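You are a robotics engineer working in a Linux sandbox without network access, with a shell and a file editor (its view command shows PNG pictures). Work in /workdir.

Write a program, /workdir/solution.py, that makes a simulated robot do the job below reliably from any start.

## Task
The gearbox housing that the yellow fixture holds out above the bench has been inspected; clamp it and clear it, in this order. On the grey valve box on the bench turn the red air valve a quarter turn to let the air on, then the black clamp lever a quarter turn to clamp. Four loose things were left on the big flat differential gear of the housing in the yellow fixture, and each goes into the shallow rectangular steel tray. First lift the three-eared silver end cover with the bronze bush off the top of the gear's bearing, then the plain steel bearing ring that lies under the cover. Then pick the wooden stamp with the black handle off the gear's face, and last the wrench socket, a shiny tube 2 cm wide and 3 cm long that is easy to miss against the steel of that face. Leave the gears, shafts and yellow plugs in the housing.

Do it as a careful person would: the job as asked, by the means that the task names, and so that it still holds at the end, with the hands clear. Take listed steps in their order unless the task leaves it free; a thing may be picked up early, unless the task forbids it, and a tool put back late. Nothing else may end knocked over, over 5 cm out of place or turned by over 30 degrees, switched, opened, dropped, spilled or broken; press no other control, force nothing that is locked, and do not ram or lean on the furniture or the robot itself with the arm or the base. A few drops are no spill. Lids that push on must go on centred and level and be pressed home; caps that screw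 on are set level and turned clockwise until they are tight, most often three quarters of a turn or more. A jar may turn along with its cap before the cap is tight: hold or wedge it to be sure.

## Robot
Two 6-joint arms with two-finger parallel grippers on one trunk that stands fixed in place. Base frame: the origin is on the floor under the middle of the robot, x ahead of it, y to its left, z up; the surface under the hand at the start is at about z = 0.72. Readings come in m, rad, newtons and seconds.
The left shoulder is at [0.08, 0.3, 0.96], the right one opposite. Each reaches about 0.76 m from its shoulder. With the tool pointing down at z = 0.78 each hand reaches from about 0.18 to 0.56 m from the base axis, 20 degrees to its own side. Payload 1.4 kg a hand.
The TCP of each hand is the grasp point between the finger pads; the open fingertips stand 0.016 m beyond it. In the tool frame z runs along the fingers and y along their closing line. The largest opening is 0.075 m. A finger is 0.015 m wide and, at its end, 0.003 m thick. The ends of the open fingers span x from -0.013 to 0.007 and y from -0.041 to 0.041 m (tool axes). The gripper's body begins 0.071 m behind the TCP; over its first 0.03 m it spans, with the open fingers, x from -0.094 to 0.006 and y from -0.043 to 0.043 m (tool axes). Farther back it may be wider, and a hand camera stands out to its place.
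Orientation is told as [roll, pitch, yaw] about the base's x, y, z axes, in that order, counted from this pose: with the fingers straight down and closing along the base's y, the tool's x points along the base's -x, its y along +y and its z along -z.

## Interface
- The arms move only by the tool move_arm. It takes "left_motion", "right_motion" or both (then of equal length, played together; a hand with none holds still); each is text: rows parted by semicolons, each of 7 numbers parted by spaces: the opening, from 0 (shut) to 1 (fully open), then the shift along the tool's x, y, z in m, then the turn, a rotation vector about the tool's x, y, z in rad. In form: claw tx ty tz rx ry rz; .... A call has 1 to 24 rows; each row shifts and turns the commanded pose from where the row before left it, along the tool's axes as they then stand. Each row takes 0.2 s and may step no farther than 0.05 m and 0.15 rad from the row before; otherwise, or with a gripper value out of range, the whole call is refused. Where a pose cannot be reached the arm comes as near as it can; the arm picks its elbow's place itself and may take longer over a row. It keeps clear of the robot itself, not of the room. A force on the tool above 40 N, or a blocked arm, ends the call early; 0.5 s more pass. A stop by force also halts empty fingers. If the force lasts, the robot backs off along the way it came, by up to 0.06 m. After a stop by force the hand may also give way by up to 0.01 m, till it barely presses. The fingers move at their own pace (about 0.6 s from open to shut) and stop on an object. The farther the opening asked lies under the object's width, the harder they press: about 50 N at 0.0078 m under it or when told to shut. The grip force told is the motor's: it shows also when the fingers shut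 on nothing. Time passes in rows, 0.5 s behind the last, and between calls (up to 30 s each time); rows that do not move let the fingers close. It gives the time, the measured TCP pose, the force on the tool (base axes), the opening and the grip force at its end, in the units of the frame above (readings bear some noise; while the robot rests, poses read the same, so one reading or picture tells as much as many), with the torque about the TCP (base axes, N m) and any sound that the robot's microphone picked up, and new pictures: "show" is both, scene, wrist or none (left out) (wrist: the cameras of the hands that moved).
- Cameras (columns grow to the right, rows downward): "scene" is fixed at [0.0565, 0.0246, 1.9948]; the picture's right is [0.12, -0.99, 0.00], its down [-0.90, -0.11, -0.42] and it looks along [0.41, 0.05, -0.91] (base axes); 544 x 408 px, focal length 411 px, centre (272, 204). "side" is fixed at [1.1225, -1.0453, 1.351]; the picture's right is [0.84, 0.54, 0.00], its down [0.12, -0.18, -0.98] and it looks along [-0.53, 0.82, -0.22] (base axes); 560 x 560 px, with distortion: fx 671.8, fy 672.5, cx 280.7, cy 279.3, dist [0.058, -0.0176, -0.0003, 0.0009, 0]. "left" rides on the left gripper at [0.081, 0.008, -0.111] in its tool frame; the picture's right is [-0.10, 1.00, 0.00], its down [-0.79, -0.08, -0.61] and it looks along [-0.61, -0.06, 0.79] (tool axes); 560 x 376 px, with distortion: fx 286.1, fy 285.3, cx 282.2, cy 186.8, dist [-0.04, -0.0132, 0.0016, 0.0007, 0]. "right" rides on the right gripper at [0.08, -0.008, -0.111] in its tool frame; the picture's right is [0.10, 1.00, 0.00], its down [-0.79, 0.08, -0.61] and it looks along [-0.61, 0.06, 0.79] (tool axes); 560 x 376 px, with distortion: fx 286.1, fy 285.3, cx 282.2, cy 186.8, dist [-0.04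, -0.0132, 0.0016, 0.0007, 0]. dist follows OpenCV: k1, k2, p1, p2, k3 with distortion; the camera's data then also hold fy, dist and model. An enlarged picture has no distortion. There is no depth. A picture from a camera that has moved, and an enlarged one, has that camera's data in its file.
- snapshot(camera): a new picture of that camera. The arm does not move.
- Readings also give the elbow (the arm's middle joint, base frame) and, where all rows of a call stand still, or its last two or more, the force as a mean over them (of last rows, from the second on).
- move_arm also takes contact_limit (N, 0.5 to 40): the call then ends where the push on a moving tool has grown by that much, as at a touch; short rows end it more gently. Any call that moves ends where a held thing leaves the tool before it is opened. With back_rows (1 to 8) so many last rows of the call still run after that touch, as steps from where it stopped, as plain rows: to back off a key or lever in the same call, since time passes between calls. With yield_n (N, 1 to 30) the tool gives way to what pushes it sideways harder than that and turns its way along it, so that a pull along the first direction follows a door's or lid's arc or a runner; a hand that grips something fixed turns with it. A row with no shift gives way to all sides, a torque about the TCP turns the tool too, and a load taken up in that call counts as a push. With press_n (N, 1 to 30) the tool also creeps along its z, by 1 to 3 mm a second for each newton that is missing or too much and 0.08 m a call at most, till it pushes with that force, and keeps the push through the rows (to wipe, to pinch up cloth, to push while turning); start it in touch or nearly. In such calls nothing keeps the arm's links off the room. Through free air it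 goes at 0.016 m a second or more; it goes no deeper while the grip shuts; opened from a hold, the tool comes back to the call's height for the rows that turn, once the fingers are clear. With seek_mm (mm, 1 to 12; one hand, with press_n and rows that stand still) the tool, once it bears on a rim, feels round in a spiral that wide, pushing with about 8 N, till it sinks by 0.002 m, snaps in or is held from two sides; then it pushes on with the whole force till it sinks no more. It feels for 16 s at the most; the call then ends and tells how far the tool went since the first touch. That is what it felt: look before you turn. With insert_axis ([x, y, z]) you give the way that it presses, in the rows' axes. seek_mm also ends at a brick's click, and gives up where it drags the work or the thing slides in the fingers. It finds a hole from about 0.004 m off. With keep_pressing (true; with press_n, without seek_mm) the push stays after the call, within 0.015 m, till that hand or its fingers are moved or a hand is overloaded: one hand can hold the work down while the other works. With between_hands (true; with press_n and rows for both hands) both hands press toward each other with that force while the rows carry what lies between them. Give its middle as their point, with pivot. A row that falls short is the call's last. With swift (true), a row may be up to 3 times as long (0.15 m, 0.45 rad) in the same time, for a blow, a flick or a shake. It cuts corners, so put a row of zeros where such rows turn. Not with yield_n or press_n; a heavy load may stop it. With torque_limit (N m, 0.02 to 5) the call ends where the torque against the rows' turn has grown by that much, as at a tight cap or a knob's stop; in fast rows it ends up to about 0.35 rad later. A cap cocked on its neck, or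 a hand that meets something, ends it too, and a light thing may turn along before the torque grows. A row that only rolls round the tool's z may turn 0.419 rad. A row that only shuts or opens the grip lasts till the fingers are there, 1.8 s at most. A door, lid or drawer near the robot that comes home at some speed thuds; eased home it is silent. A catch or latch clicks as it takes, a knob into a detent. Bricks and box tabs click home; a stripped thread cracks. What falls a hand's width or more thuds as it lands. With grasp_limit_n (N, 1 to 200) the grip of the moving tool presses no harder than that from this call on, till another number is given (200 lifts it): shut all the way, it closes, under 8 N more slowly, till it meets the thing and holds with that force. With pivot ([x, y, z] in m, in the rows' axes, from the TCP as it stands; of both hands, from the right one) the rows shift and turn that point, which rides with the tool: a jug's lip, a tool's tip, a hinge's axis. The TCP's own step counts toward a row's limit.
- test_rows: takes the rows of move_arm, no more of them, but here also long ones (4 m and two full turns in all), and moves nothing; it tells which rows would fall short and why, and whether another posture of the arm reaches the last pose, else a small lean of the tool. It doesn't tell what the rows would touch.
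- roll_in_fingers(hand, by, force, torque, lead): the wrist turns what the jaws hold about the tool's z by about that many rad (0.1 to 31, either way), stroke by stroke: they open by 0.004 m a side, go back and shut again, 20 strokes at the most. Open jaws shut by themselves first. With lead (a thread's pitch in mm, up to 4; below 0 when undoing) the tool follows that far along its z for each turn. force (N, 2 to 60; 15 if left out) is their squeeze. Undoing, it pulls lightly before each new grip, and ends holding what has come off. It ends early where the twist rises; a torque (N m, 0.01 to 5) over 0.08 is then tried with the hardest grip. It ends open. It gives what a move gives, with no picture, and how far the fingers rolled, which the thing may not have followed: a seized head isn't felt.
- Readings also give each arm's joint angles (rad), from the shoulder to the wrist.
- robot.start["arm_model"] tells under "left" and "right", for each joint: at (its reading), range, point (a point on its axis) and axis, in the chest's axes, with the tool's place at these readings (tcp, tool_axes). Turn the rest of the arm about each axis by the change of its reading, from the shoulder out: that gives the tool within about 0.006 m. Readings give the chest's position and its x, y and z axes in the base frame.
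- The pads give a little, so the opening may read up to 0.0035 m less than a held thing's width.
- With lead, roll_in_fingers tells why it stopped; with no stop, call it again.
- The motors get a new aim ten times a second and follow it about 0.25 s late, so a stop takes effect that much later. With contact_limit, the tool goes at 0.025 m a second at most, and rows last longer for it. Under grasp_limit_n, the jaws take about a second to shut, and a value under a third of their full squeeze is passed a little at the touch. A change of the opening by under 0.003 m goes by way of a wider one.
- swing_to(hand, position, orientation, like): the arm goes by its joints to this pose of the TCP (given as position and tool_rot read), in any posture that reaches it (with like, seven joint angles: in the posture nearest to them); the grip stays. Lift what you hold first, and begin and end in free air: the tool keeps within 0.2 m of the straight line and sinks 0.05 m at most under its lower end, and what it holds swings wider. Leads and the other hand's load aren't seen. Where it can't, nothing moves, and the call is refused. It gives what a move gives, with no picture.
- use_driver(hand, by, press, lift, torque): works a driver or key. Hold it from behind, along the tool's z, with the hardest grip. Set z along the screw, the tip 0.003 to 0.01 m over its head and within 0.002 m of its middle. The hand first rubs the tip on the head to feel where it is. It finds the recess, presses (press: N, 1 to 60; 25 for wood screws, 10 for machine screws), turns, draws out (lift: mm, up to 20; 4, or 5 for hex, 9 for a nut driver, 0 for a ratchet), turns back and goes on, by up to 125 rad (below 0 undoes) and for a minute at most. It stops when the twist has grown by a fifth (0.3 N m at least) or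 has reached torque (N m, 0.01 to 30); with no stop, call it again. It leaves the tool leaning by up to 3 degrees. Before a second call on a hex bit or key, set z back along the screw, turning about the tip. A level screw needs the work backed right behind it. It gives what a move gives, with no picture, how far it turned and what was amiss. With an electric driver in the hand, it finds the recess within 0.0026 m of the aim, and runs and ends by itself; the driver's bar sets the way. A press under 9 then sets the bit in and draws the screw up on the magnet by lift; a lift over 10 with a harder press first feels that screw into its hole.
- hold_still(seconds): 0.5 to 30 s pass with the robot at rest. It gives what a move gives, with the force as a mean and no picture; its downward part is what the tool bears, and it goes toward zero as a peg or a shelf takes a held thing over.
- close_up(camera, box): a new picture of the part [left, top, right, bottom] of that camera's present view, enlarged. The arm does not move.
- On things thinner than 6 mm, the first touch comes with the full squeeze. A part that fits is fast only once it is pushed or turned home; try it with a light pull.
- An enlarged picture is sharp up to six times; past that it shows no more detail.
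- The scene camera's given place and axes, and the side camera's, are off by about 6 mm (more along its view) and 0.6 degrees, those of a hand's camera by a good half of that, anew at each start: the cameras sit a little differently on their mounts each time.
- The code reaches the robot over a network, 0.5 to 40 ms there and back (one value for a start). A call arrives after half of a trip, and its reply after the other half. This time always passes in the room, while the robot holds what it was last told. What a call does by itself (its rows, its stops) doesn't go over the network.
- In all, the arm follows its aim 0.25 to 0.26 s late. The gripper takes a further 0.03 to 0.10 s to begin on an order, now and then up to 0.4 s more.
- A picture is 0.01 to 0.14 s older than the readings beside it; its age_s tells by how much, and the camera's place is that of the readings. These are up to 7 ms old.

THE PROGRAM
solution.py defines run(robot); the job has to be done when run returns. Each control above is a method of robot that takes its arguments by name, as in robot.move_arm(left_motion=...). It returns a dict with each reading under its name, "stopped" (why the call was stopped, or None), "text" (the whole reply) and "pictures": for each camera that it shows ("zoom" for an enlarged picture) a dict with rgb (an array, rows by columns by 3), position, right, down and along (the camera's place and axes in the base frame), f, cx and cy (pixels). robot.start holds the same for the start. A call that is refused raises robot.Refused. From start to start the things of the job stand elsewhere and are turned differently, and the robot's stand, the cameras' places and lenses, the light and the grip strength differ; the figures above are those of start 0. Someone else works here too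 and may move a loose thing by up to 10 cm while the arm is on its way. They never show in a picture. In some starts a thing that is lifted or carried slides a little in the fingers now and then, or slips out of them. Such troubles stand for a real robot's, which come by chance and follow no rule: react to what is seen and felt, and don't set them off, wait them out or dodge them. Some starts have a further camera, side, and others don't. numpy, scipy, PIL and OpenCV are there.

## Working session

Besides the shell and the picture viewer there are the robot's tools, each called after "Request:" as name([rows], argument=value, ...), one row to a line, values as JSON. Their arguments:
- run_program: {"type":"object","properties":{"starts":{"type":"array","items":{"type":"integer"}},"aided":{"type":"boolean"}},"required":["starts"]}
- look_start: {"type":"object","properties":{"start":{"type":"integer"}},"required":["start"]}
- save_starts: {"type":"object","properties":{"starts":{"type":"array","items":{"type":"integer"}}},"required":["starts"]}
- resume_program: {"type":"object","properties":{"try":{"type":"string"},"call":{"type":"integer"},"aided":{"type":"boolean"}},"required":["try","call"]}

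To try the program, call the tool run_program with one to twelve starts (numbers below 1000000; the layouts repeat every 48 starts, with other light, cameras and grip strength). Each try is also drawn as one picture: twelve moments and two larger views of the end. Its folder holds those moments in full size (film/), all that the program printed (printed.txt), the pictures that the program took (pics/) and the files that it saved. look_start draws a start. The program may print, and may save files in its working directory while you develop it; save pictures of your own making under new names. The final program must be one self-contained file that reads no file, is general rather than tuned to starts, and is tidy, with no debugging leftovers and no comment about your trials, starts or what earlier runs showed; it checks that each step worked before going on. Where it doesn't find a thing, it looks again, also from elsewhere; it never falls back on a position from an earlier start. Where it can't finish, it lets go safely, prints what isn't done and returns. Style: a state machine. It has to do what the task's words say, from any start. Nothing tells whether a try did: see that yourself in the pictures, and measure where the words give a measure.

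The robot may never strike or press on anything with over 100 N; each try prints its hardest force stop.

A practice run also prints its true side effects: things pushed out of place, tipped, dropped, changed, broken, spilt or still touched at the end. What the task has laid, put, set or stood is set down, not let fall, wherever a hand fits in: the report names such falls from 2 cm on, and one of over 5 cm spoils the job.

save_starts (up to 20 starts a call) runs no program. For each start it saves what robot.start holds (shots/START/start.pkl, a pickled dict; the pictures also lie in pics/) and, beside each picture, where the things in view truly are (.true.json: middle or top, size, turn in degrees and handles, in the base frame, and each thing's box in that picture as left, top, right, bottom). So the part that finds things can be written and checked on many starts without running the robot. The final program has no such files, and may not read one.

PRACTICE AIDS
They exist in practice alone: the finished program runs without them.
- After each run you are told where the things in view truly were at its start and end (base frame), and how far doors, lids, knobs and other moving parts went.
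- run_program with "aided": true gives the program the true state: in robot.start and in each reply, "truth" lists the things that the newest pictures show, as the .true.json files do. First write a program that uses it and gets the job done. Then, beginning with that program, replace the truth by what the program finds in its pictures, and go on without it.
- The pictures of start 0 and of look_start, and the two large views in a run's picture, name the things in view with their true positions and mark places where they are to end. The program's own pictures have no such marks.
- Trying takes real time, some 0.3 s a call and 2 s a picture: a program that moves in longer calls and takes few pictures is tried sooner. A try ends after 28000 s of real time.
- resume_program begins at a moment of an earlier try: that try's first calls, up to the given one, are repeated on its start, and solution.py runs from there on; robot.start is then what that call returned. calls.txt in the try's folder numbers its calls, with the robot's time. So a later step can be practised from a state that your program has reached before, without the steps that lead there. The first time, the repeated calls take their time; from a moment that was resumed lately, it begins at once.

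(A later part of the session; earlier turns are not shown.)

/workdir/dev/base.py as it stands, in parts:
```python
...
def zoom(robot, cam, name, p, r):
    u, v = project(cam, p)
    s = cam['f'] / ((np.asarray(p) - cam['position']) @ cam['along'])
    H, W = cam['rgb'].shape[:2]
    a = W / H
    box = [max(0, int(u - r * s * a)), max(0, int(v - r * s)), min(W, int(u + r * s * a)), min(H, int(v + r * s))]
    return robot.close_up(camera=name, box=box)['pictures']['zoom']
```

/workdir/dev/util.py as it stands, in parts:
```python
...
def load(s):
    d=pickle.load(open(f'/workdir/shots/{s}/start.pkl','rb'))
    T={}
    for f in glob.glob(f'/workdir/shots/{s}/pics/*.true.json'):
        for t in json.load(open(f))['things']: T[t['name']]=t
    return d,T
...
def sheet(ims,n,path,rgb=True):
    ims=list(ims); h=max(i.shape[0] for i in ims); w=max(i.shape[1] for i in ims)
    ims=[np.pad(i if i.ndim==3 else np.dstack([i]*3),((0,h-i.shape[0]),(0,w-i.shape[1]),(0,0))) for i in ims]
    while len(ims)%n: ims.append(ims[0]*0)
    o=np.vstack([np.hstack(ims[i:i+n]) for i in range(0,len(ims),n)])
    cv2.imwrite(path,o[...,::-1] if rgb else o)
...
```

Request:
run_program(starts=[5,9,12,18,28,30,33], aided=true)

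```text
start 5: the program ran to its end; ended at 106 s after 77 calls; force stops 0; side effects: end cover was dropped, not set down; picture: runs/039_start5/film.png
truly, at the start (base frame, m): red air valve middle [0.58, -0.146, 0.794], turned to 0.0 degrees (shut 0.0, open 90.0); black clamp lever middle [0.596, -0.255, 0.794], turned to 90.0 degrees (shut 0.0, open 90.0); bearing end cover middle [0.63, 0.246, 1.227], turned -90.0 degrees; steel drip tray middle [0.379, -0.176, 0.732], turned -131.0 degrees; bearing outer ring middle [0.627, 0.249, 1.209], turned -90.0 degrees; inspection stamp middle [0.558, 0.208, 1.195], turned -59.0 degrees; socket middle [0.565, 0.29, 1.175], turned -90.0 degrees; taper roller bearing middle [0.56, 0.31, 0.735], turned -90.0 degrees; taper roller bearing middle [0.56, 0.23, 0.735], turned -60.0 degrees; taper roller bearing middle [0.56, 0.15, 0.735], turned -30.0 degrees; blue parts tray middle [0.61, 0.19, 0.729], turned -90.0 degrees; plugs drawer middle [0.386, -0.07, 0.597], slid to 0.0 (shut 0.0, open 0.36); taper roller bearing middle [0.56, 0.07, 0.735], turned 0.0 degrees; bolts drawer middle [0.386, -0.57, 0.597], slid to 0.0 (shut 0.0, open 0.36); differential gear middle [0.627, 0.249, 1.111], turned -39.0 degrees; gauge plunger middle [0.64, -0.63, 0.801], slid to -0.0 (shut 0.0, open 0.037)
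truly, at the end (base frame, m): red air valve middle [0.58, -0.146, 0.794], turned to 0.0 degrees (shut 0.0, open 90.0); black clamp lever middle [0.596, -0.255, 0.794], turned to 90.0 degrees (shut 0.0, open 90.0); bearing end cover middle [0.416, 0.266, 0.745], turned -2.0 degrees; steel drip tray middle [0.379, -0.176, 0.732], turned -131.0 degrees; bearing outer ring middle [0.619, 0.273, 1.2], turned -95.0 degrees; inspection stamp middle [0.558, 0.208, 1.195], turned -59.0 degrees; socket middle [0.565, 0.29, 1.175], turned -90.0 degrees; differential gear middle [0.627, 0.249, 1.111], turned -39.0 degrees; plugs drawer middle [0.386, -0.07, 0.597], slid to 0.0 (shut 0.0, open 0.36); short-pinion output shaft middle [0.682, 0.135, 1.082], turned -22.0 degrees; bolts drawer middle [0.386, -0.57, 0.597], slid to 0.0 (shut 0.0, open 0.36); wide-gear output shaft middle [0.758, 0.261, 1.079], turned -5.0 degrees; yellow dust plug middle [0.124, 0.574, 1.383], turned -90.0 degrees; gauge plunger middle [0.64, -0.63, 0.801], slid to -0.0 (shut 0.0, open 0.037); gearbox housing middle [0.706, 0.218, 1.061], turned -39.0 degrees; yellow dust plug middle [0.307, 0.674, 1.383], turned -90.0 degrees
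truly, parts that move: red air valve turns from 0 (shut) to 90 (open) degrees: 0 at the start, 0 to 0 on the way, 0 at the end; black clamp lever turns from 0 (shut) to 90 (open) degrees: 90 at the start, 90 to 90 on the way, 90 at the end; plugs drawer slides from 0 (shut) to 360 (open) mm: 0 at the start, 0 to 0 on the way, 0 at the end; bolts drawer slides from 0 (shut) to 360 (open) mm: 0 at the start, 0 to 0 on the way, 0 at the end; gauge plunger slides from 0 (shut) to 37 (open) mm: -0 at the start, -0 to -0 on the way, -0 at the end; bronze bush slides from 0 (shut) to 11 (open) mm: 0 at the start, 0 to 0 on the way, -0 at the end; yellow clamp jaw slides from -3 (shut) to 40 (open) mm: 0.7 at the start, 0.7 to 0.7 on the way, 0.7 at the end
end cover 1.27 [([0.416, 0.266, 0.745], 138)]
Setback: the left arm stopped in row 8 (left hand): the held thing left the tool; the commanded pose is now the measured one.
Setback: the bearing ring is not on the gear.
Setback: the bearing ring is not on the gear.
Setback: the bearing ring is not on the gear.
Setback: the bearing ring is not on the gear.
Setback: the bearing ring is not on the gear.
Not done: the bearing ring.
Not done: the stamp.
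Not done: the socket.
[105.9] END real 154

start 9: the program ran to its end; ended at 202 s after 130 calls; force stops 0; side effects: bearing cup on the floor; stamp on the floor; socket is still touched; end cover was dropped, not set down; stamp was dropped, not set down; bearing cup was dropped, not set down; picture: runs/039_start9/film.png
truly, at the start (base frame, m): red air valve middle [0.58, -0.096, 0.794], turned to 0.0 degrees (shut 0.0, open 90.0); black clamp lever middle [0.596, -0.205, 0.794], turned to 90.0 degrees (shut 0.0, open 90.0); bearing end cover middle [0.63, 0.296, 1.227], turned -90.0 degrees; steel drip tray middle [0.362, -0.097, 0.732], turned -71.0 degrees; bearing outer ring middle [0.627, 0.299, 1.209], turned -90.0 degrees; inspection stamp middle [0.558, 0.258, 1.195], turned -59.0 degrees; socket middle [0.565, 0.34, 1.175], turned -90.0 degrees; taper roller bearing middle [0.56, 0.28, 0.735], turned -60.0 degrees; taper roller bearing middle [0.56, 0.36, 0.735], turned -90.0 degrees; taper roller bearing middle [0.56, 0.2, 0.735], turned -30.0 degrees; taper roller bearing middle [0.56, 0.12, 0.735], turned 0.0 degrees; blue parts tray middle [0.61, 0.24, 0.729], turned -90.0 degrees; bolts drawer middle [0.386, -0.52, 0.597], slid to 0.0 (shut 0.0, open 0.36); gauge power key middle [0.628, -0.58, 0.855], slid to -0.0 (shut 0.0, open 0.002); gauge plunger middle [0.64, -0.58, 0.801], slid to -0.0 (shut 0.0, open 0.037); differential gear middle [0.627, 0.299, 1.111], turned -39.0 degrees
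truly, at the end (base frame, m): red air valve middle [0.58, -0.096, 0.794], turned to 0.0 degrees (shut 0.0, open 90.0); black clamp lever middle [0.596, -0.205, 0.794], turned to 90.0 degrees (shut 0.0, open 90.0); bearing end cover middle [0.418, 0.304, 0.73], turned -95.0 degrees; steel drip tray middle [0.362, -0.098, 0.732], turned -71.0 degrees; bearing outer ring middle [-0.21, 0.725, 0.008], turned -57.0 degrees; inspection stamp middle [0.182, 0.531, 0.013], turned 84.0 degrees; socket middle [0.117, 0.064, 0.15], turned 82.0 degrees; differential gear middle [0.627, 0.299, 1.111], turned -39.0 degrees; short-pinion output shaft middle [0.682, 0.185, 1.082], turned -22.0 degrees; bolts drawer middle [0.386, -0.52, 0.597], slid to 0.0 (shut 0.0, open 0.36); gauge power key middle [0.628, -0.58, 0.855], slid to -0.0 (shut 0.0, open 0.002); gauge plunger middle [0.64, -0.58, 0.801], slid to -0.0 (shut 0.0, open 0.037); plugs drawer middle [0.386, -0.02, 0.597], slid to -0.0 (shut 0.0, open 0.36); gauge lifting lever middle [0.645, -0.624, 0.858], turned to -0.0 degrees (shut 0.0, open 60.0); wide-gear output shaft middle [0.758, 0.311, 1.079], turned -5.0 degrees; gearbox housing middle [0.706, 0.268, 1.061], turned -39.0 degrees
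truly, parts that move: red air valve turns from 0 (shut) to 90 (open) degrees: 0 at the start, 0 to 0 on the way, 0 at the end; black clamp lever turns from 0 (shut) to 90 (open) degrees: 90 at the start, 90 to 90 on the way, 90 at the end; bolts drawer slides from 0 (shut) to 360 (open) mm: 0 at the start, 0 to 0 on the way, 0 at the end; gauge power key slides from 0 (shut) to 2 (open) mm: -0 at the start, -0 to -0 on the way, -0 at the end; gauge plunger slides from 0 (shut) to 37 (open) mm: -0 at the start, -0 to -0 on the way, -0 at the end; bronze bush slides from 0 (shut) to 11 (open) mm: 0 at the start, 0 to 0 on the way, 0 at the end; plugs drawer slides from 0 (shut) to 360 (open) mm: 0 at the start, 0 to 0 on the way, -0 at the end; gauge lifting lever turns from 0 (shut) to 60 (open) degrees: -0 at the start, -0 to -0 on the way, -0 at the end
end cover 1.2 [([0.413, 0.303, 0.73], 0)]
bearing ring 1.1 [([-0.21, 0.725, 0.008], 0)]
stamp 1.27 [([0.182, 0.531, 0.013], 91)]
socket 1.1 [([0.117, 0.064, 0.15], 90)]
[201.9] END real 311

start 12: the program ran to its end; ended at 202 s after 132 calls; force stops 0; side effects: bearing cup was dropped, not set down; end cover was dropped, not set down; socket was dropped, not set down; stamp was dropped, not set down; picture: runs/039_start12/film.png
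truly, at the start (base frame, m): red air valve middle [0.58, -0.146, 0.794], turned to 0.0 degrees (shut 0.0, open 90.0); black clamp lever middle [0.596, -0.255, 0.794], turned to 90.0 degrees (shut 0.0, open 90.0); bearing end cover middle [0.63, 0.246, 1.227], turned -90.0 degrees; steel drip tray middle [0.411, -0.115, 0.732], turned -9.0 degrees; bearing outer ring middle [0.627, 0.249, 1.209], turned -90.0 degrees; inspection stamp middle [0.558, 0.208, 1.195], turned -59.0 degrees; socket middle [0.565, 0.29, 1.175], turned -90.0 degrees; taper roller bearing middle [0.56, 0.31, 0.735], turned -90.0 degrees; taper roller bearing middle [0.56, 0.23, 0.735], turned -60.0 degrees; taper roller bearing middle [0.56, 0.15, 0.735], turned -30.0 degrees; blue parts tray middle [0.61, 0.19, 0.729], turned -90.0 degrees; plugs drawer middle [0.386, -0.07, 0.597], slid to 0.0 (shut 0.0, open 0.36); taper roller bearing middle [0.56, 0.07, 0.735], turned 0.0 degrees; bolts drawer middle [0.386, -0.57, 0.597], slid to 0.0 (shut 0.0, open 0.36); differential gear middle [0.627, 0.249, 1.111], turned -39.0 degrees; gauge plunger middle [0.64, -0.63, 0.801], slid to -0.0 (shut 0.0, open 0.037)
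truly, at the end (base frame, m): red air valve middle [0.58, -0.146, 0.794], turned to 0.0 degrees (shut 0.0, open 90.0); black clamp lever middle [0.596, -0.255, 0.794], turned to 90.0 degrees (shut 0.0, open 90.0); bearing end cover middle [0.352, 0.286, 0.73], turned -111.0 degrees; steel drip tray middle [0.411, -0.115, 0.732], turned -9.0 degrees; bearing outer ring middle [0.399, 0.263, 0.739], turned -44.0 degrees; inspection stamp middle [0.354, 0.218, 0.736], turned -118.0 degrees; socket middle [0.403, 0.256, 0.73], turned 101.0 degrees; bronze bush middle [0.352, 0.286, 0.741], slid to 0.0 (shut 0.0, open 0.011); taper roller bearing middle [0.56, 0.23, 0.735], turned -60.0 degrees; taper roller bearing middle [0.56, 0.31, 0.735], turned -90.0 degrees; taper roller bearing middle [0.56, 0.15, 0.735], turned -30.0 degrees; blue parts tray middle [0.61, 0.19, 0.729], turned -90.0 degrees; taper roller bearing middle [0.56, 0.07, 0.735], turned 0.0 degrees; plugs drawer middle [0.386, -0.07, 0.597], slid to 0.0 (shut 0.0, open 0.36); bolts drawer middle [0.386, -0.57, 0.597], slid to 0.0 (shut 0.0, open 0.36); differential gear middle [0.627, 0.249, 1.111], turned -39.0 degrees
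truly, parts that move: red air valve turns from 0 (shut) to 90 (open) degrees: 0 at the start, 0 to 0 on the way, 0 at the end; black clamp lever turns from 0 (shut) to 90 (open) degrees: 90 at the start, 90 to 90 on the way, 90 at the end; plugs drawer slides from 0 (shut) to 360 (open) mm: 0 at the start, 0 to 0 on the way, 0 at the end; bolts drawer slides from 0 (shut) to 360 (open) mm: 0 at the start, 0 to 0 on the way, 0 at the end; gauge plunger slides from 0 (shut) to 37 (open) mm: -0 at the start, -0 to -0 on the way, -0 at the end; bronze bush slides from 0 (shut) to 11 (open) mm: 0 at the start, 0 to 0 on the way, 0 at the end; yellow clamp jaw slides from -3 (shut) to 40 (open) mm: 0.7 at the start, 0.7 to 0.7 on the way, 0.7 at the end
end cover 1.2 [([0.352, 0.285, 0.73], 0)]
bearing ring 1.27 [([0.39, 0.266, 0.744], 31)]
stamp 0.95 [([0.354, 0.218, 0.736], 96)]
socket 1.27 [([0.403, 0.256, 0.73], 90)]
[201.4] END real 323

start 18: the program ran to its end; ended at 199 s after 132 calls; force stops 0; side effects: bearing cup was dropped, not set down; end cover was dropped, not set down; stamp was dropped, not set down; socket was dropped, not set down; picture: runs/039_start18/film.png
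truly, at the start (base frame, m): red air valve middle [0.58, -0.146, 0.794], turned to 0.0 degrees (shut 0.0, open 90.0); black clamp lever middle [0.596, -0.255, 0.794], turned to 90.0 degrees (shut 0.0, open 90.0); bearing end cover middle [0.63, 0.246, 1.227], turned -90.0 degrees; steel drip tray middle [0.345, -0.179, 0.732], turned 107.0 degrees; bearing outer ring middle [0.627, 0.249, 1.209], turned -90.0 degrees; inspection stamp middle [0.558, 0.208, 1.195], turned -59.0 degrees; socket middle [0.565, 0.29, 1.175], turned -90.0 degrees; taper roller bearing middle [0.56, 0.31, 0.735], turned -90.0 degrees; taper roller bearing middle [0.56, 0.23, 0.735], turned -60.0 degrees; taper roller bearing middle [0.56, 0.15, 0.735], turned -30.0 degrees; blue parts tray middle [0.61, 0.19, 0.729], turned -90.0 degrees; plugs drawer middle [0.386, -0.07, 0.597], slid to 0.0 (shut 0.0, open 0.36); taper roller bearing middle [0.56, 0.07, 0.735], turned 0.0 degrees; bolts drawer middle [0.386, -0.57, 0.597], slid to 0.0 (shut 0.0, open 0.36); differential gear middle [0.627, 0.249, 1.111], turned -39.0 degrees; gauge plunger middle [0.64, -0.63, 0.801], slid to -0.0 (shut 0.0, open 0.037)
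truly, at the end (base frame, m): red air valve middle [0.58, -0.146, 0.794], turned to 0.0 degrees (shut 0.0, open 90.0); black clamp lever middle [0.596, -0.255, 0.794], turned to 90.0 degrees (shut 0.0, open 90.0); bearing end cover middle [0.369, 0.192, 0.745], turned -173.0 degrees; steel drip tray middle [0.345, -0.179, 0.732], turned 107.0 degrees; bearing outer ring middle [0.402, 0.272, 0.728], turned -169.0 degrees; inspection stamp middle [0.262, 1.009, 0.633], turned -101.0 degrees; socket middle [0.31, 0.335, 0.73], turned 128.0 degrees; differential gear middle [0.627, 0.249, 1.111], turned -39.0 degrees; plugs drawer middle [0.386, -0.07, 0.597], slid to 0.0 (shut 0.0, open 0.36); short-pinion output shaft middle [0.682, 0.135, 1.082], turned -22.0 degrees; bolts drawer middle [0.386, -0.57, 0.597], slid to 0.0 (shut 0.0, open 0.36); yellow dust plug middle [0.124, 0.574, 1.383], turned -90.0 degrees; gauge plunger middle [0.64, -0.63, 0.801], slid to -0.0 (shut 0.0, open 0.037); wide-gear output shaft middle [0.758, 0.261, 1.079], turned -5.0 degrees; gearbox housing middle [0.706, 0.218, 1.061], turned -39.0 degrees; yellow dust plug middle [0.307, 0.674, 1.383], turned -90.0 degrees
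truly, parts that move: red air valve turns from 0 (shut) to 90 (open) degrees: 0 at the start, 0 to 0 on the way, 0 at the end; black clamp lever turns from 0 (shut) to 90 (open) degrees: 90 at the start, 90 to 90 on the way, 90 at the end; plugs drawer slides from 0 (shut) to 360 (open) mm: 0 at the start, 0 to 0 on the way, 0 at the end; bolts drawer slides from 0 (shut) to 360 (open) mm: 0 at the start, 0 to 0 on the way, 0 at the end; gauge plunger slides from 0 (shut) to 37 (open) mm: -0 at the start, -0 to -0 on the way, -0 at the end; bronze bush slides from 0 (shut) to 11 (open) mm: 0 at the start, 0 to 0 on the way, 0 at the end; yellow clamp jaw slides from -3 (shut) to 40 (open) mm: 0.7 at the start, 0.7 to 0.7 on the way, 0.7 at the end
end cover 1.1 [([0.369, 0.192, 0.745], 140)]
bearing ring 1.27 [([0.401, 0.272, 0.728], 180)]
stamp 1.2 [([0.262, 1.009, 0.633], 91)]
socket 1.1 [([0.31, 0.335, 0.73], 80)]
[198.6] END real 281

start 28: the program ran to its end; ended at 56 s after 43 calls; force stops 0; side effects: none; picture: runs/039_start28/film.png
truly, at the start (base frame, m): red air valve middle [0.53, -0.146, 0.794], turned to 0.0 degrees (shut 0.0, open 90.0); black clamp lever middle [0.546, -0.255, 0.794], turned to 90.0 degrees (shut 0.0, open 90.0); bearing end cover middle [0.58, 0.246, 1.227], turned -90.0 degrees; steel drip tray middle [0.343, -0.111, 0.732], turned -4.0 degrees; bearing outer ring middle [0.577, 0.249, 1.209], turned -90.0 degrees; inspection stamp middle [0.508, 0.208, 1.195], turned -59.0 degrees; socket middle [0.515, 0.29, 1.175], turned -90.0 degrees; taper roller bearing middle [0.51, 0.31, 0.735], turned -90.0 degrees; taper roller bearing middle [0.51, 0.23, 0.735], turned -60.0 degrees; taper roller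 bearing middle [0.51, 0.15, 0.735], turned -30.0 degrees; blue parts tray middle [0.56, 0.19, 0.729], turned -90.0 degrees; taper roller bearing middle [0.51, 0.07, 0.735], turned 0.0 degrees; differential gear middle [0.577, 0.249, 1.111], turned -39.0 degrees; plugs drawer middle [0.336, -0.07, 0.597], slid to 0.0 (shut 0.0, open 0.36); gauge power key middle [0.578, -0.63, 0.855], slid to -0.0 (shut 0.0, open 0.002); gauge plunger middle [0.59, -0.63, 0.801], slid to -0.0 (shut 0.0, open 0.037)
truly, at the end (base frame, m): red air valve middle [0.53, -0.146, 0.794], turned to 0.0 degrees (shut 0.0, open 90.0); black clamp lever middle [0.546, -0.255, 0.794], turned to 90.0 degrees (shut 0.0, open 90.0); bearing end cover middle [0.169, 0.617, 0.641], turned 143.0 degrees; steel drip tray middle [0.343, -0.111, 0.732], turned -4.0 degrees; bearing outer ring middle [0.577, 0.249, 1.209], turned -90.0 degrees; inspection stamp middle [0.508, 0.208, 1.195], turned -59.0 degrees; socket middle [0.515, 0.29, 1.175], turned -90.0 degrees; differential gear middle [0.577, 0.249, 1.111], turned -39.0 degrees; short-pinion output shaft middle [0.632, 0.135, 1.082], turned -22.0 degrees; plugs drawer middle [0.336, -0.07, 0.597], slid to 0.0 (shut 0.0, open 0.36); gauge power key middle [0.578, -0.63, 0.855], slid to -0.0 (shut 0.0, open 0.002); gauge plunger middle [0.59, -0.63, 0.801], slid to -0.0 (shut 0.0, open 0.037); bolts drawer middle [0.336, -0.57, 0.597], slid to 0.0 (shut 0.0, open 0.36); wide-gear output shaft middle [0.708, 0.261, 1.079], turned -5.0 degrees; taper roller bearing middle [0.51, 0.07, 0.735], turned 0.0 degrees; gearbox housing middle [0.656, 0.218, 1.061], turned -39.0 degrees
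truly, parts that move: red air valve turns from 0 (shut) to 90 (open) degrees: 0 at the start, 0 to 0 on the way, 0 at the end; black clamp lever turns from 0 (shut) to 90 (open) degrees: 90 at the start, 90 to 90 on the way, 90 at the end; plugs drawer slides from 0 (shut) to 360 (open) mm: 0 at the start, 0 to 0 on the way, 0 at the end; gauge power key slides from 0 (shut) to 2 (open) mm: -0 at the start, -0 to -0 on the way, -0 at the end; gauge plunger slides from 0 (shut) to 37 (open) mm: -0 at the start, -0 to -0 on the way, -0 at the end; bronze bush slides from 0 (shut) to 11 (open) mm: 0 at the start, 0 to 0 on the way, 0 at the end; bolts drawer slides from 0 (shut) to 360 (open) mm: 0 at the start, 0 to 0 on the way, 0 at the end; yellow clamp jaw slides from -3 (shut) to 40 (open) mm: 0.7 at the start, 0.7 to 0.7 on the way, 0.7 at the end
Setback: the left arm stopped in row 10 (left hand): the held thing left the tool; the commanded pose is now the measured one.
Setback: the end cover is not on the gear.
Setback: the end cover is not on the gear.
Setback: the end cover is not on the gear.
Setback: the end cover is not on the gear.
Setback: the end cover is not on the gear.
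Not done: the end cover.
Not done: the bearing ring.
Not done: the stamp.
Not done: the socket.
[ 56.3] END real 91

start 30: the program ran to its end; ended at 203 s after 129 calls; force stops 0; side effects: bearing cup was dropped, not set down; socket was dropped, not set down; end cover was dropped, not set down; stamp was dropped, not set down; picture: runs/039_start30/film.png
truly, at the start (base frame, m): red air valve middle [0.58, -0.096, 0.794], turned to 0.0 degrees (shut 0.0, open 90.0); black clamp lever middle [0.596, -0.205, 0.794], turned to 90.0 degrees (shut 0.0, open 90.0); bearing end cover middle [0.63, 0.296, 1.227], turned -90.0 degrees; steel drip tray middle [0.405, -0.151, 0.732], turned 164.0 degrees; bearing outer ring middle [0.627, 0.299, 1.209], turned -90.0 degrees; inspection stamp middle [0.558, 0.258, 1.195], turned -59.0 degrees; socket middle [0.565, 0.34, 1.175], turned -90.0 degrees; taper roller bearing middle [0.56, 0.28, 0.735], turned -60.0 degrees; taper roller bearing middle [0.56, 0.36, 0.735], turned -90.0 degrees; taper roller bearing middle [0.56, 0.2, 0.735], turned -30.0 degrees; taper roller bearing middle [0.56, 0.12, 0.735], turned 0.0 degrees; blue parts tray middle [0.61, 0.24, 0.729], turned -90.0 degrees; gauge power key middle [0.628, -0.58, 0.855], slid to -0.0 (shut 0.0, open 0.002); gauge plunger middle [0.64, -0.58, 0.801], slid to -0.0 (shut 0.0, open 0.037); differential gear middle [0.627, 0.299, 1.111], turned -39.0 degrees; plugs drawer middle [0.386, -0.02, 0.597], slid to 0.0 (shut 0.0, open 0.36)
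truly, at the end (base frame, m): red air valve middle [0.58, -0.096, 0.794], turned to 0.0 degrees (shut 0.0, open 90.0); black clamp lever middle [0.596, -0.205, 0.794], turned to 90.0 degrees (shut 0.0, open 90.0); bearing end cover middle [0.277, 0.287, 0.73], turned -106.0 degrees; steel drip tray middle [0.405, -0.151, 0.732], turned 164.0 degrees; bearing outer ring middle [0.359, 0.305, 0.728], turned -24.0 degrees; inspection stamp middle [0.454, 0.324, 0.733], turned -83.0 degrees; socket middle [0.368, 0.3, 0.73], turned -140.0 degrees; differential gear middle [0.627, 0.299, 1.111], turned -39.0 degrees; bolts drawer middle [0.386, -0.52, 0.597], slid to 0.0 (shut 0.0, open 0.36); gauge power key middle [0.628, -0.58, 0.855], slid to -0.0 (shut 0.0, open 0.002); short-pinion output shaft middle [0.682, 0.185, 1.082], turned -22.0 degrees; gauge plunger middle [0.64, -0.58, 0.801], slid to -0.0 (shut 0.0, open 0.037); plugs drawer middle [0.386, -0.02, 0.597], slid to 0.0 (shut 0.0, open 0.36); gauge lifting lever middle [0.645, -0.624, 0.858], turned to -0.0 degrees (shut 0.0, open 60.0); wide-gear output shaft middle [0.758, 0.311, 1.079], turned -5.0 degrees; gearbox housing middle [0.706, 0.268, 1.061], turned -39.0 degrees
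truly, parts that move: red air valve turns from 0 (shut) to 90 (open) degrees: 0 at the start, 0 to 0 on the way, 0 at the end; black clamp lever turns from 0 (shut) to 90 (open) degrees: 90 at the start, 90 to 90 on the way, 90 at the end; gauge power key slides from 0 (shut) to 2 (open) mm: -0 at the start, -0 to -0 on the way, -0 at the end; gauge plunger slides from 0 (shut) to 37 (open) mm: -0 at the start, -0 to -0 on the way, -0 at the end; plugs drawer slides from 0 (shut) to 360 (open) mm: 0 at the start, 0 to 0 on the way, 0 at the end; bronze bush slides from 0 (shut) to 11 (open) mm: 0 at the start, 0 to 0 on the way, -0 at the end; gauge lifting lever turns from 0 (shut) to 60 (open) degrees: -0 at the start, -0 to -0 on the way, -0 at the end; yellow clamp jaw slides from -3 (shut) to 40 (open) mm: 0.7 at the start, 0.7 to 0.7 on the way, 0.7 at the end
end cover 1.1 [([0.285, 0.288, 0.73], 0)]
bearing ring 1.1 [([0.359, 0.305, 0.728], 0)]
stamp 1.27 [([0.454, 0.324, 0.733], 91)]
socket 0.95 [([0.368, 0.3, 0.73], 80)]
[202.6] END real 317

start 33: the program ran to its end; ended at 240 s after 166 calls; force stops 0; side effects: socket was dropped, not set down; end cover was dropped, not set down; stamp was dropped, not set down; bearing cup was dropped, not set down; picture: runs/039_start33/film.png
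truly, at the start (base frame, m): red air valve middle [0.63, -0.146, 0.794], turned to 0.0 degrees (shut 0.0, open 90.0); black clamp lever middle [0.646, -0.255, 0.794], turned to 90.0 degrees (shut 0.0, open 90.0); bearing end cover middle [0.68, 0.246, 1.227], turned -90.0 degrees; steel drip tray middle [0.382, -0.171, 0.732], turned -75.0 degrees; bearing outer ring middle [0.677, 0.249, 1.209], turned -90.0 degrees; inspection stamp middle [0.608, 0.208, 1.195], turned -59.0 degrees; socket middle [0.615, 0.29, 1.175], turned -90.0 degrees; taper roller bearing middle [0.61, 0.31, 0.735], turned -90.0 degrees; taper roller bearing middle [0.61, 0.23, 0.735], turned -60.0 degrees; taper roller bearing middle [0.61, 0.15, 0.735], turned -30.0 degrees; blue parts tray middle [0.66, 0.19, 0.729], turned -90.0 degrees; taper roller bearing middle [0.61, 0.07, 0.735], turned 0.0 degrees; differential gear middle [0.677, 0.249, 1.111], turned -39.0 degrees; plugs drawer middle [0.436, -0.07, 0.597], slid to 0.0 (shut 0.0, open 0.36); bolts drawer middle [0.436, -0.57, 0.597], slid to 0.0 (shut 0.0, open 0.36); short-pinion output shaft middle [0.732, 0.135, 1.082], turned -22.0 degrees
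truly, at the end (base frame, m): red air valve middle [0.63, -0.146, 0.794], turned to 0.0 degrees (shut 0.0, open 90.0); black clamp lever middle [0.646, -0.255, 0.794], turned to 90.0 degrees (shut 0.0, open 90.0); bearing end cover middle [0.395, 0.292, 0.73], turned 31.0 degrees; steel drip tray middle [0.382, -0.171, 0.732], turned -75.0 degrees; bearing outer ring middle [0.437, 0.267, 0.739], turned -83.0 degrees; inspection stamp middle [0.497, 0.247, 0.737], turned -47.0 degrees; socket middle [0.592, 0.272, 0.734], turned 136.0 degrees; differential gear middle [0.677, 0.249, 1.111], turned -39.0 degrees; plugs drawer middle [0.436, -0.07, 0.597], slid to 0.0 (shut 0.0, open 0.36); short-pinion output shaft middle [0.732, 0.135, 1.082], turned -22.0 degrees; bolts drawer middle [0.436, -0.57, 0.597], slid to 0.0 (shut 0.0, open 0.36); wide-gear output shaft middle [0.808, 0.261, 1.079], turned -5.0 degrees; input shaft middle [0.268, 0.66, 1.357], turned -16.0 degrees; gearbox housing middle [0.756, 0.218, 1.061], turned -39.0 degrees; yellow dust plug middle [0.793, 0.053, 1.151], turned -66.0 degrees; gauge power key middle [0.678, -0.63, 0.855], slid to -0.0 (shut 0.0, open 0.002)
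truly, parts that move: red air valve turns from 0 (shut) to 90 (open) degrees: 0 at the start, 0 to 0 on the way, 0 at the end; black clamp lever turns from 0 (shut) to 90 (open) degrees: 90 at the start, 90 to 90 on the way, 90 at the end; plugs drawer slides from 0 (shut) to 360 (open) mm: 0 at the start, 0 to 0 on the way, 0 at the end; bolts drawer slides from 0 (shut) to 360 (open) mm: 0 at the start, 0 to 0 on the way, 0 at the end; bronze bush slides from 0 (shut) to 11 (open) mm: 0 at the start, 0 to 0 on the way, -0 at the end; yellow clamp jaw slides from -3 (shut) to 40 (open) mm: 0.7 at the start, 0.7 to 0.7 on the way, 0.7 at the end; gauge power key slides from 0 (shut) to 2 (open) mm: -0 at the start, -0 to -0 on the way, -0 at the end
end cover 1.2 [([0.395, 0.292, 0.73], 0)]
bearing ring 1.27 [([0.435, 0.27, 0.743], 29)]
stamp 0.95 [([0.497, 0.247, 0.737], 100)]
socket 1.27 [([0.592, 0.272, 0.734], 90)]
[239.7] END real 362
```

```bash
cd /workdir; for s in 039_start5 039_start28 038_start107; do echo "== $s"; grep -B12 -A0 -m1 TROUBLE runs/$s/log.txt | grep -v -E "seek|register|TROUBLE" | cut -c1-190;  grep -m1 "left the tool" runs/$s/moves.txt | cut -c1-200; done
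```

```text
== 039_start5
[ 79.5]   plan_grip bearing ring 1 [ 627.5  250.7 1207.2] heading -44 dip 10 beyond 11 merit 21.7 room 7.1 gap 5.4 q [-0.12, 0.64, 0.64, 0.62, 0.7, -0.25]
[ 79.5] STATE close_in bearing ring real 118
[ 83.4]   move [ 616.   261.9 1217.4] dip 9 miss [1.7 0.1 0.7] lag [ 3.6 -1.1 -2. ] w 74.9 elbow 0.712
[ 83.4]   aim [ 616.   261.9 1217.4] from [1.7 0.1 0.7] to [1.7 0.1 0.7] dip 9.2 F [-4.9 -0.5 -2.7]
[ 84.7]   move [ 628.8  249.3 1212.4] dip 9 miss [-0.2 -0.2 -3.2] lag [ 3.3 -1.3 -5.2] w 74.9 elbow 0.648
[ 85.6]   aim [ 627.5  250.7 1207.2] from [-1.6  1.1 -8.4] to [-2.4  0.   0.6] dip 9.8 F [-2.6 -0.1 -1.4]
[ 86.9]   jaws 0.0 0.0681 F [ 3.5 -0.1  2.9]
[ 86.9] STATE lift bearing ring real 124
[ 88.3]   move [ 625.6  255.4 1228.5] dip 9 miss [-0.6  1.2 11.1] lag [-0.7  0.5  8.2] w 68.1 elbow 0.469
[ 89.5]   move [ 625.6  255.4 1228.5] dip 9 miss [-1.9 -0.7  4.9] lag [-2.7 -0.2 13.9] w 68.1 elbow 0.487
[ 91.5]   STOP stopped in row 8 (left hand): the held thing left the tool; the commanded pose is now the measured one
[ 91.5] left 20 cmd [ 568.5  312.5 1274.6] read-cmd [0. 0. 0.] [0. 0. 0.] F [-2.9 -2.  -3. ] w 0.0 [-0.3, 0.53, 0.0, 0.53, 0.77, 0.54, -0.23] ['stopped in row 8 (left hand): the held thing left the to
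== 039_start28
[ 28.8]   plan_grip end cover 1 [ 585.6  241.5 1247.1] heading -7 dip 18 beyond 11 merit 26.6 room 19.2 gap 33.6 q [0.1, 0.36, 0.79, 0.75, 1.56, 0.01]
[ 28.8] STATE close_in end cover real 49
[ 32.5]   move [ 570.3  243.3 1257. ] dip 17 miss [ 1.6  1.2 -1.9] lag [ 3.8 -1.2 -1.4] w 45.0 elbow 0.874
[ 32.5]   aim [ 570.3  243.3 1257. ] from [ 1.6  1.2 -1.9] to [ 1.6  1.2 -1.9] dip 16.4 F [-3.6  0.3 -4. ]
[ 33.9]   move [ 588.1  241.2 1252. ] dip 17 miss [-0.5  1.4  1.4] lag [3.3 0.2 0. ] w 45.0 elbow 0.806
[ 36.6]   aim [ 585.6  241.5 1247.1] from [-3.1  1.7 -3.5] to [-1.9  0.1 -1.2] dip 17.4 F [-3.3 -0.8 -2.2]
[ 38.0]   jaws 0.0 0.0286 F [-3.9 -0.5 -0.9]
[ 38.0] STATE lift end cover real 59
[ 39.3]   move [ 581.3  242.9 1270.3] dip 17 miss [ 2.4 -0.2 18.4] lag [ 2.   0.4 12. ] w 28.6 elbow 0.524
[ 40.6]   move [ 581.3  242.9 1270.3] dip 17 miss [-1.9  0.3  9.7] lag [ 0.2  0.7 21.7] w 28.6 elbow 0.508
[ 43.1]   heard heard: thud
[ 43.1]   STOP stopped in row 10 (left hand): the held thing left the tool; the commanded pose is now the measured one
[ 43.1] left 14 cmd [ 445.2  260.9 1320.9] read-cmd [0. 0. 0.] [0. 0. 0.] F [-1.   0.4 -0.1] w 0.0 [0.09, 0.02, 0.0, 0.82, 1.02, 1.55, 0.01] ['heard: thud', 'stopped in row 10 (left hand): the held th
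== 038_start107
[108.9]   plan_grip end cover 1 [ 622.9  295.5 1246.2] heading -0 dip 14 beyond 11 merit 25.7 room 19.2 gap 23.4 q [-0.01, 0.49, 0.68, 0.63, 1.53, 0.02]
[108.9] STATE close_in end cover real 175
[113.5]   move [ 607.2  295.6 1256.2] dip 13 miss [ 0.   0.9 -2.8] lag [ 2.3  2.5 -4.5] w 45.1 elbow 0.77
[114.4]   aim [ 607.2  295.6 1256.2] from [ 0.   0.9 -2.8] to [-0.3 -0.5  1.8] dip 13.4 F [-0.7  0.3 -1.4]
[115.8]   move [ 625.2  295.5 1251.2] dip 13 miss [-0.  -0.9 -1.4] lag [ 0.8  1.2 -3.6] w 45.1 elbow 0.67
[116.7]   aim [ 622.9  295.5 1246.2] from [-2.3 -0.9 -6.5] to [ 0.4  0.  -0.9] dip 14.1 F [-3.1  0.3 -1.8]
[118.1]   jaws 0.0 0.0287 F [ 0.6 -1.3  1.8]
[118.1] STATE lift end cover real 182
[119.5]   move [ 615.6  295.9 1269.4] dip 14 miss [-1.7 -0.1 20.1] lag [-0.9  0.8 16. ] w 28.7 elbow 0.496
[120.9]   move [ 615.6  295.9 1269.4] dip 14 miss [-2.2  0.2  7.4] lag [-3.  1. 24.] w 28.7 elbow 0.463
[124.0]   heard heard: thud
[124.0]   STOP stopped in row 13 (left hand): the held thing left the tool; the commanded pose is now the measured one
[124.0] left 14 cmd [ 443.1  299.2 1312.8] read-cmd [0. 0. 0.] [0. 0. 0.] F [-3.9  0.6 -9.7] w 0.0 [-0.02, 0.03, 0.0, 0.81, 1.06, 1.52, 0.02] ['heard: thud', 'stopped in row 13 (left hand): the held t
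```

```bash
cd /workdir/dev; python - <<'EOF'
import pickle,glob,cv2,numpy as np
from util import sheet
ims=[]
for part in ('cover','ring','stamp','socket'):
    row=[]
    for f in sorted(glob.glob('/workdir/runs/039_*/drop_%s.pkl'%part)):
        d=pickle.load(open(f,'rb'))
        if 'zoom' in d:
            im=d['zoom']['rgb'][54:354,122:422].copy(); cv2.putText(im,f.split('/')[3][4:]+' '+part,(3,14),0,0.5,(255,255,0),1); row.append(im)
    row+= [np.zeros((300,300,3),np.uint8)]*(6-len(row)); ims+=row
z=cv2.imread(sorted(glob.glob('/workdir/runs/039_start5/pics/*zoom.png'))[-1])[...,::-1]
ims[-1]=cv2.resize(z[:,68:476],(300,300))
sheet(ims,6,'/tmp/v/a.png')
EOF
```

```text
(no output)
```

View /tmp/v/a.png

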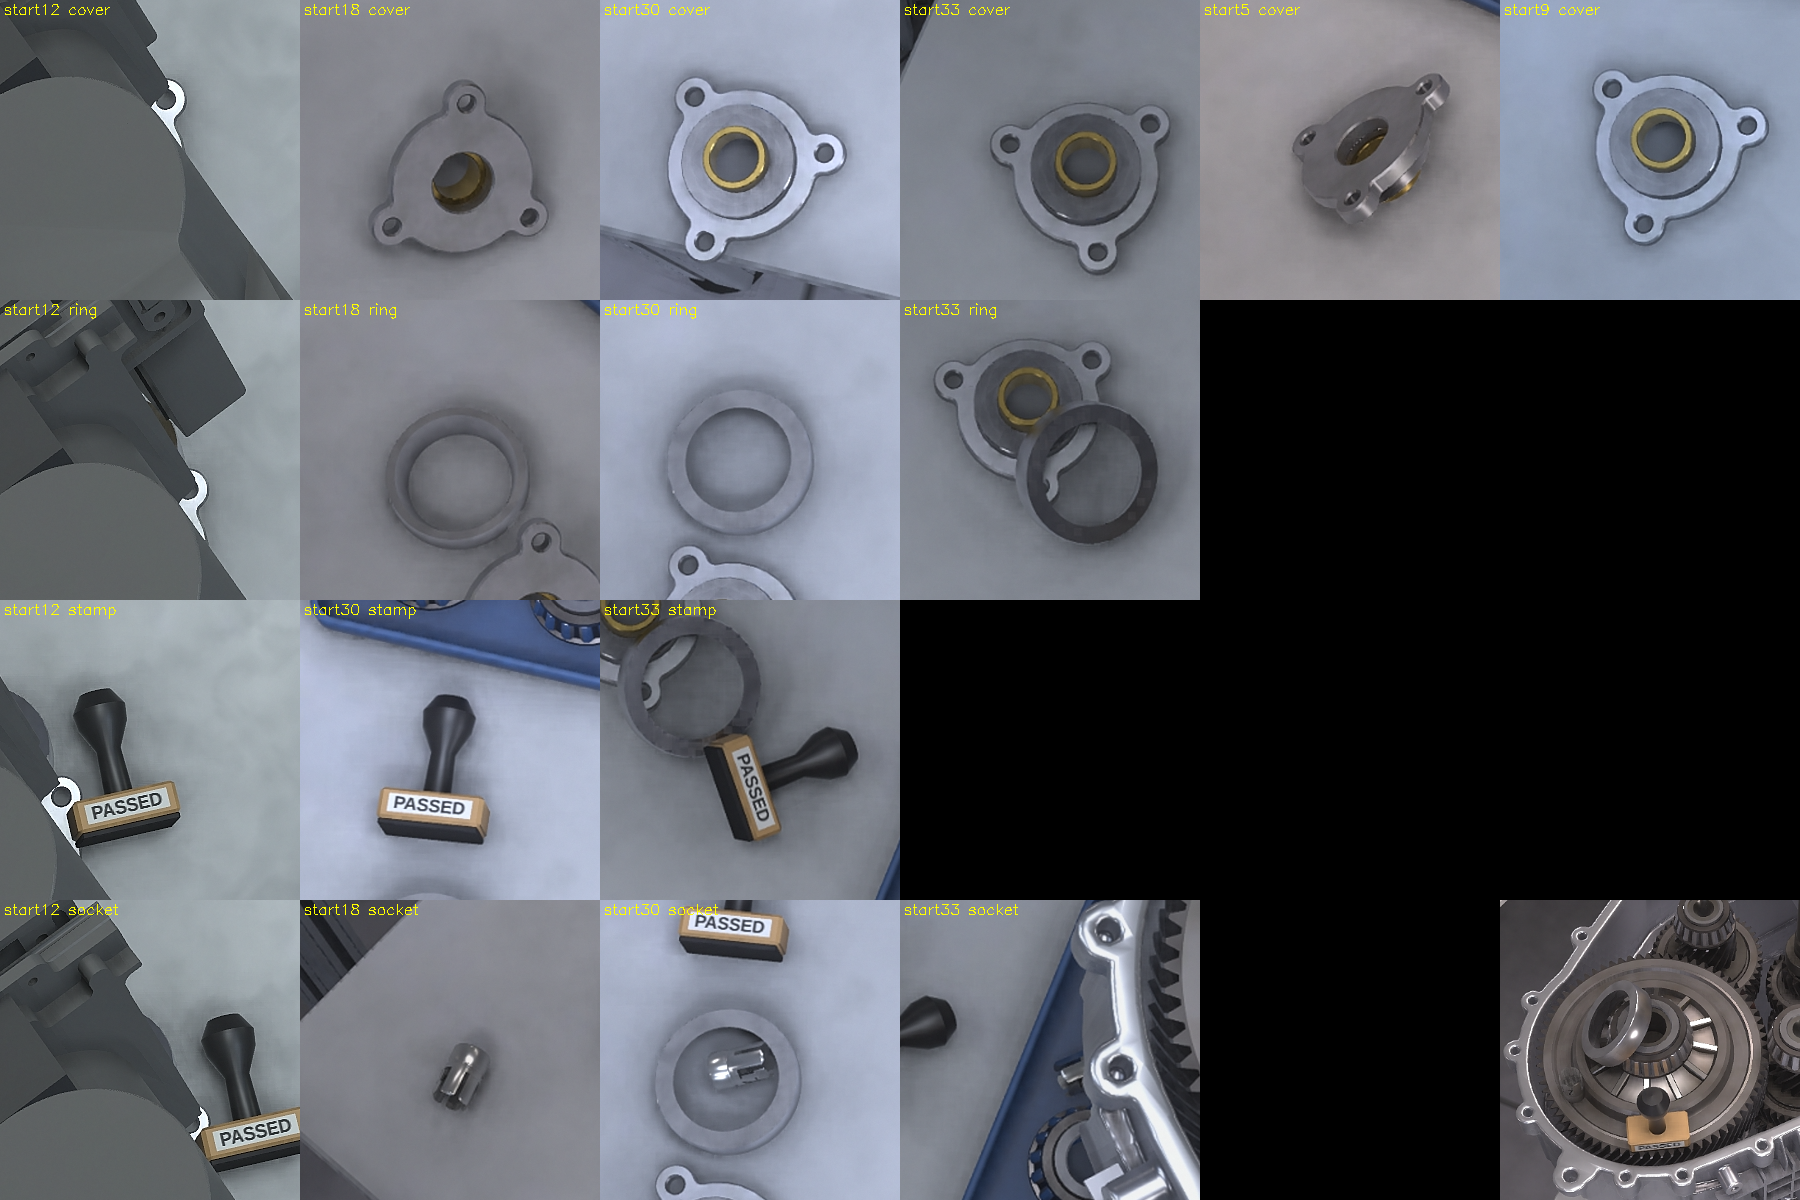

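```bash
cd /workdir/dev; cat lib.py | head -40; python - <<'EOF'
import pickle,glob,cv2,numpy as np
from util import sheet
ims=[]
for n in ('18/drop_ring','30/drop_ring','18/drop_socket','33/drop_socket','18/drop_cover','12/drop_stamp'):
    d=pickle.load(open('/workdir/runs/039_start%s.pkl'%n,'rb'))
    a,b=[cv2.GaussianBlur(np.log(np.float32(x)+15),(0,0),0.8) for x in (d['before'],d['now']['rgb'])]
    off=np.median(b-a,axis=(0,1)); diff=np.abs(b-a-off).mean(2)
    print(n,off,np.percentile(diff,[50,90,97]))
    im=cv2.applyColorMap(np.uint8(np.clip(diff/0.15,0,1)*255),cv2.COLORMAP_INFERNO)[...,::-1]
    ims.append(np.uint8(0.75*im+0.25*d['now']['rgb']))
sheet(ims,3,'/tmp/v/a.png')
EOF
```

```text
import glob as _g
for _f in sorted(_g.glob('/workdir/src/*.py')): exec(compile(open(_f).read(),_f,'exec'))
from util import load,loadpic,sheet
import glob,time,pickle,json
np.set_printoptions(suppress=True,linewidth=200,precision=4)
def draw(view,pairs,s=1,flip=False,col=(255,0,0),im=None,txt=None):
    if im is None: im=cv2.resize(view.rgb,None,fx=s,fy=s,interpolation=cv2.INTER_CUBIC) if s!=1 else view.rgb.copy()
    if pairs is not None and len(pairs):
      for u,v in np.rint((view.pixels(pairs[:,0])+0.5)*s-0.5).astype(int):
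        if 0<=u<im.shape[1] and 0<=v<im.shape[0]: im[v,u]=col; im[v,max(u-1,0)]=col
    if flip: im=im[::-1,::-1].copy()
    if txt: cv2.putText(im,txt,(4,16),0,0.5,(255,255,0),1,cv2.LINE_AA)
    return im
def truth_things(T):
    g=np.array(T['bearing outer ring']['centre']); yaw=T['bearing outer ring']['yaw']+90
    gear=Thing(GEAR+HOUSING,[g[0],g[1],FACE_Z],yaw)
    foot=lambda n:[*T[n]['centre'][:2],T[n]['foot_top_z'][0]]
    return dict(gear=gear,ring=Thing(RING,foot('bearing outer ring')),cover=Thing(COVER,foot('bearing end cover')),
      stamp=Thing(STAMP,foot('inspection stamp'),T['inspection stamp']['yaw']),socket=Thing(SOCKET,foot('socket')),
      tray=Thing(TRAY,foot('steel drip tray'),T['steel drip tray']['yaw']),box=Thing(VALVE_BOX,T['red air valve']['pivot'],yaw),
      red=Thing(lever('red'),T['red air valve']['pivot'],yaw-90),black=Thing(lever('black'),T['black clamp lever']['pivot'],yaw))

def show(view,things,s=1,flip=False,txt=None,others=()):
    return draw(view,Sketch(view,things,others,0,3000).pairs,s,flip,txt=txt)

SH={'COVER':COVER,'RING':RING,'STAMP':STAMP,'SOCKET':SOCKET,'TRAY':TRAY,'VALVE_BOX':VALVE_BOX,'gear':GEAR+HOUSING,'red':lever('red'),'black':lever('black')}
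def loadlook(f):
    L=pickle.load(open(f,'rb')); rgb=cv2.imdecode(L['jpg'],1)
    a=L['axes']; v=View(dict(position=L['eye'],right=a[:,0],down=a[:,1],along=a[:,2],f=L['f'],cx=L['centre'][0]+.5,cy=L['centre'][1]+.5,rgb=rgb))
    L['view']=v; L['th']=[Thing(SH[n],at,yaw) for n,at,yaw in L['things']]; L['names']=[t[0] for t in L['things']]; L['file']=f
    return L
def crop(view,things,box,s,txt=None):
    im=show(view,things,s); x0,y0,x1,y1=box; im=im[y0*s:y1*s,x0*s:x1*s][::-1,::-1].copy()
    if txt: cv2.putText(im,txt,(4,16),0,0.5,(255,255,0),1,cv2.LINE_AA)
    return im
18/drop_ring [-0.00093079 -0.000947   -0.00092173] [0.00528653 0.02452368 0.10513533]
30/drop_ring [-8.010864e-05 -7.867813e-05 -1.692772e-05] [0.00411264 0.01594323 0.12830381]
18/drop_socket [0.00034428 0.00032854 0.00038195] [0.0052406  0.01750468 0.06639655]
33/drop_socket [2.2029877e-04 1.3566017e-04 9.5844269e-05] [0.00484077 0.01623389 0.10330786]
18/drop_cover [0.00059938 0.00065231 0.00047255] [0.00459719 0.01867304 0.05964221]
12/drop_stamp [0.00044918 0.0003891  0.00039577] [0.00498136 0.01695291 0.18681328]
```

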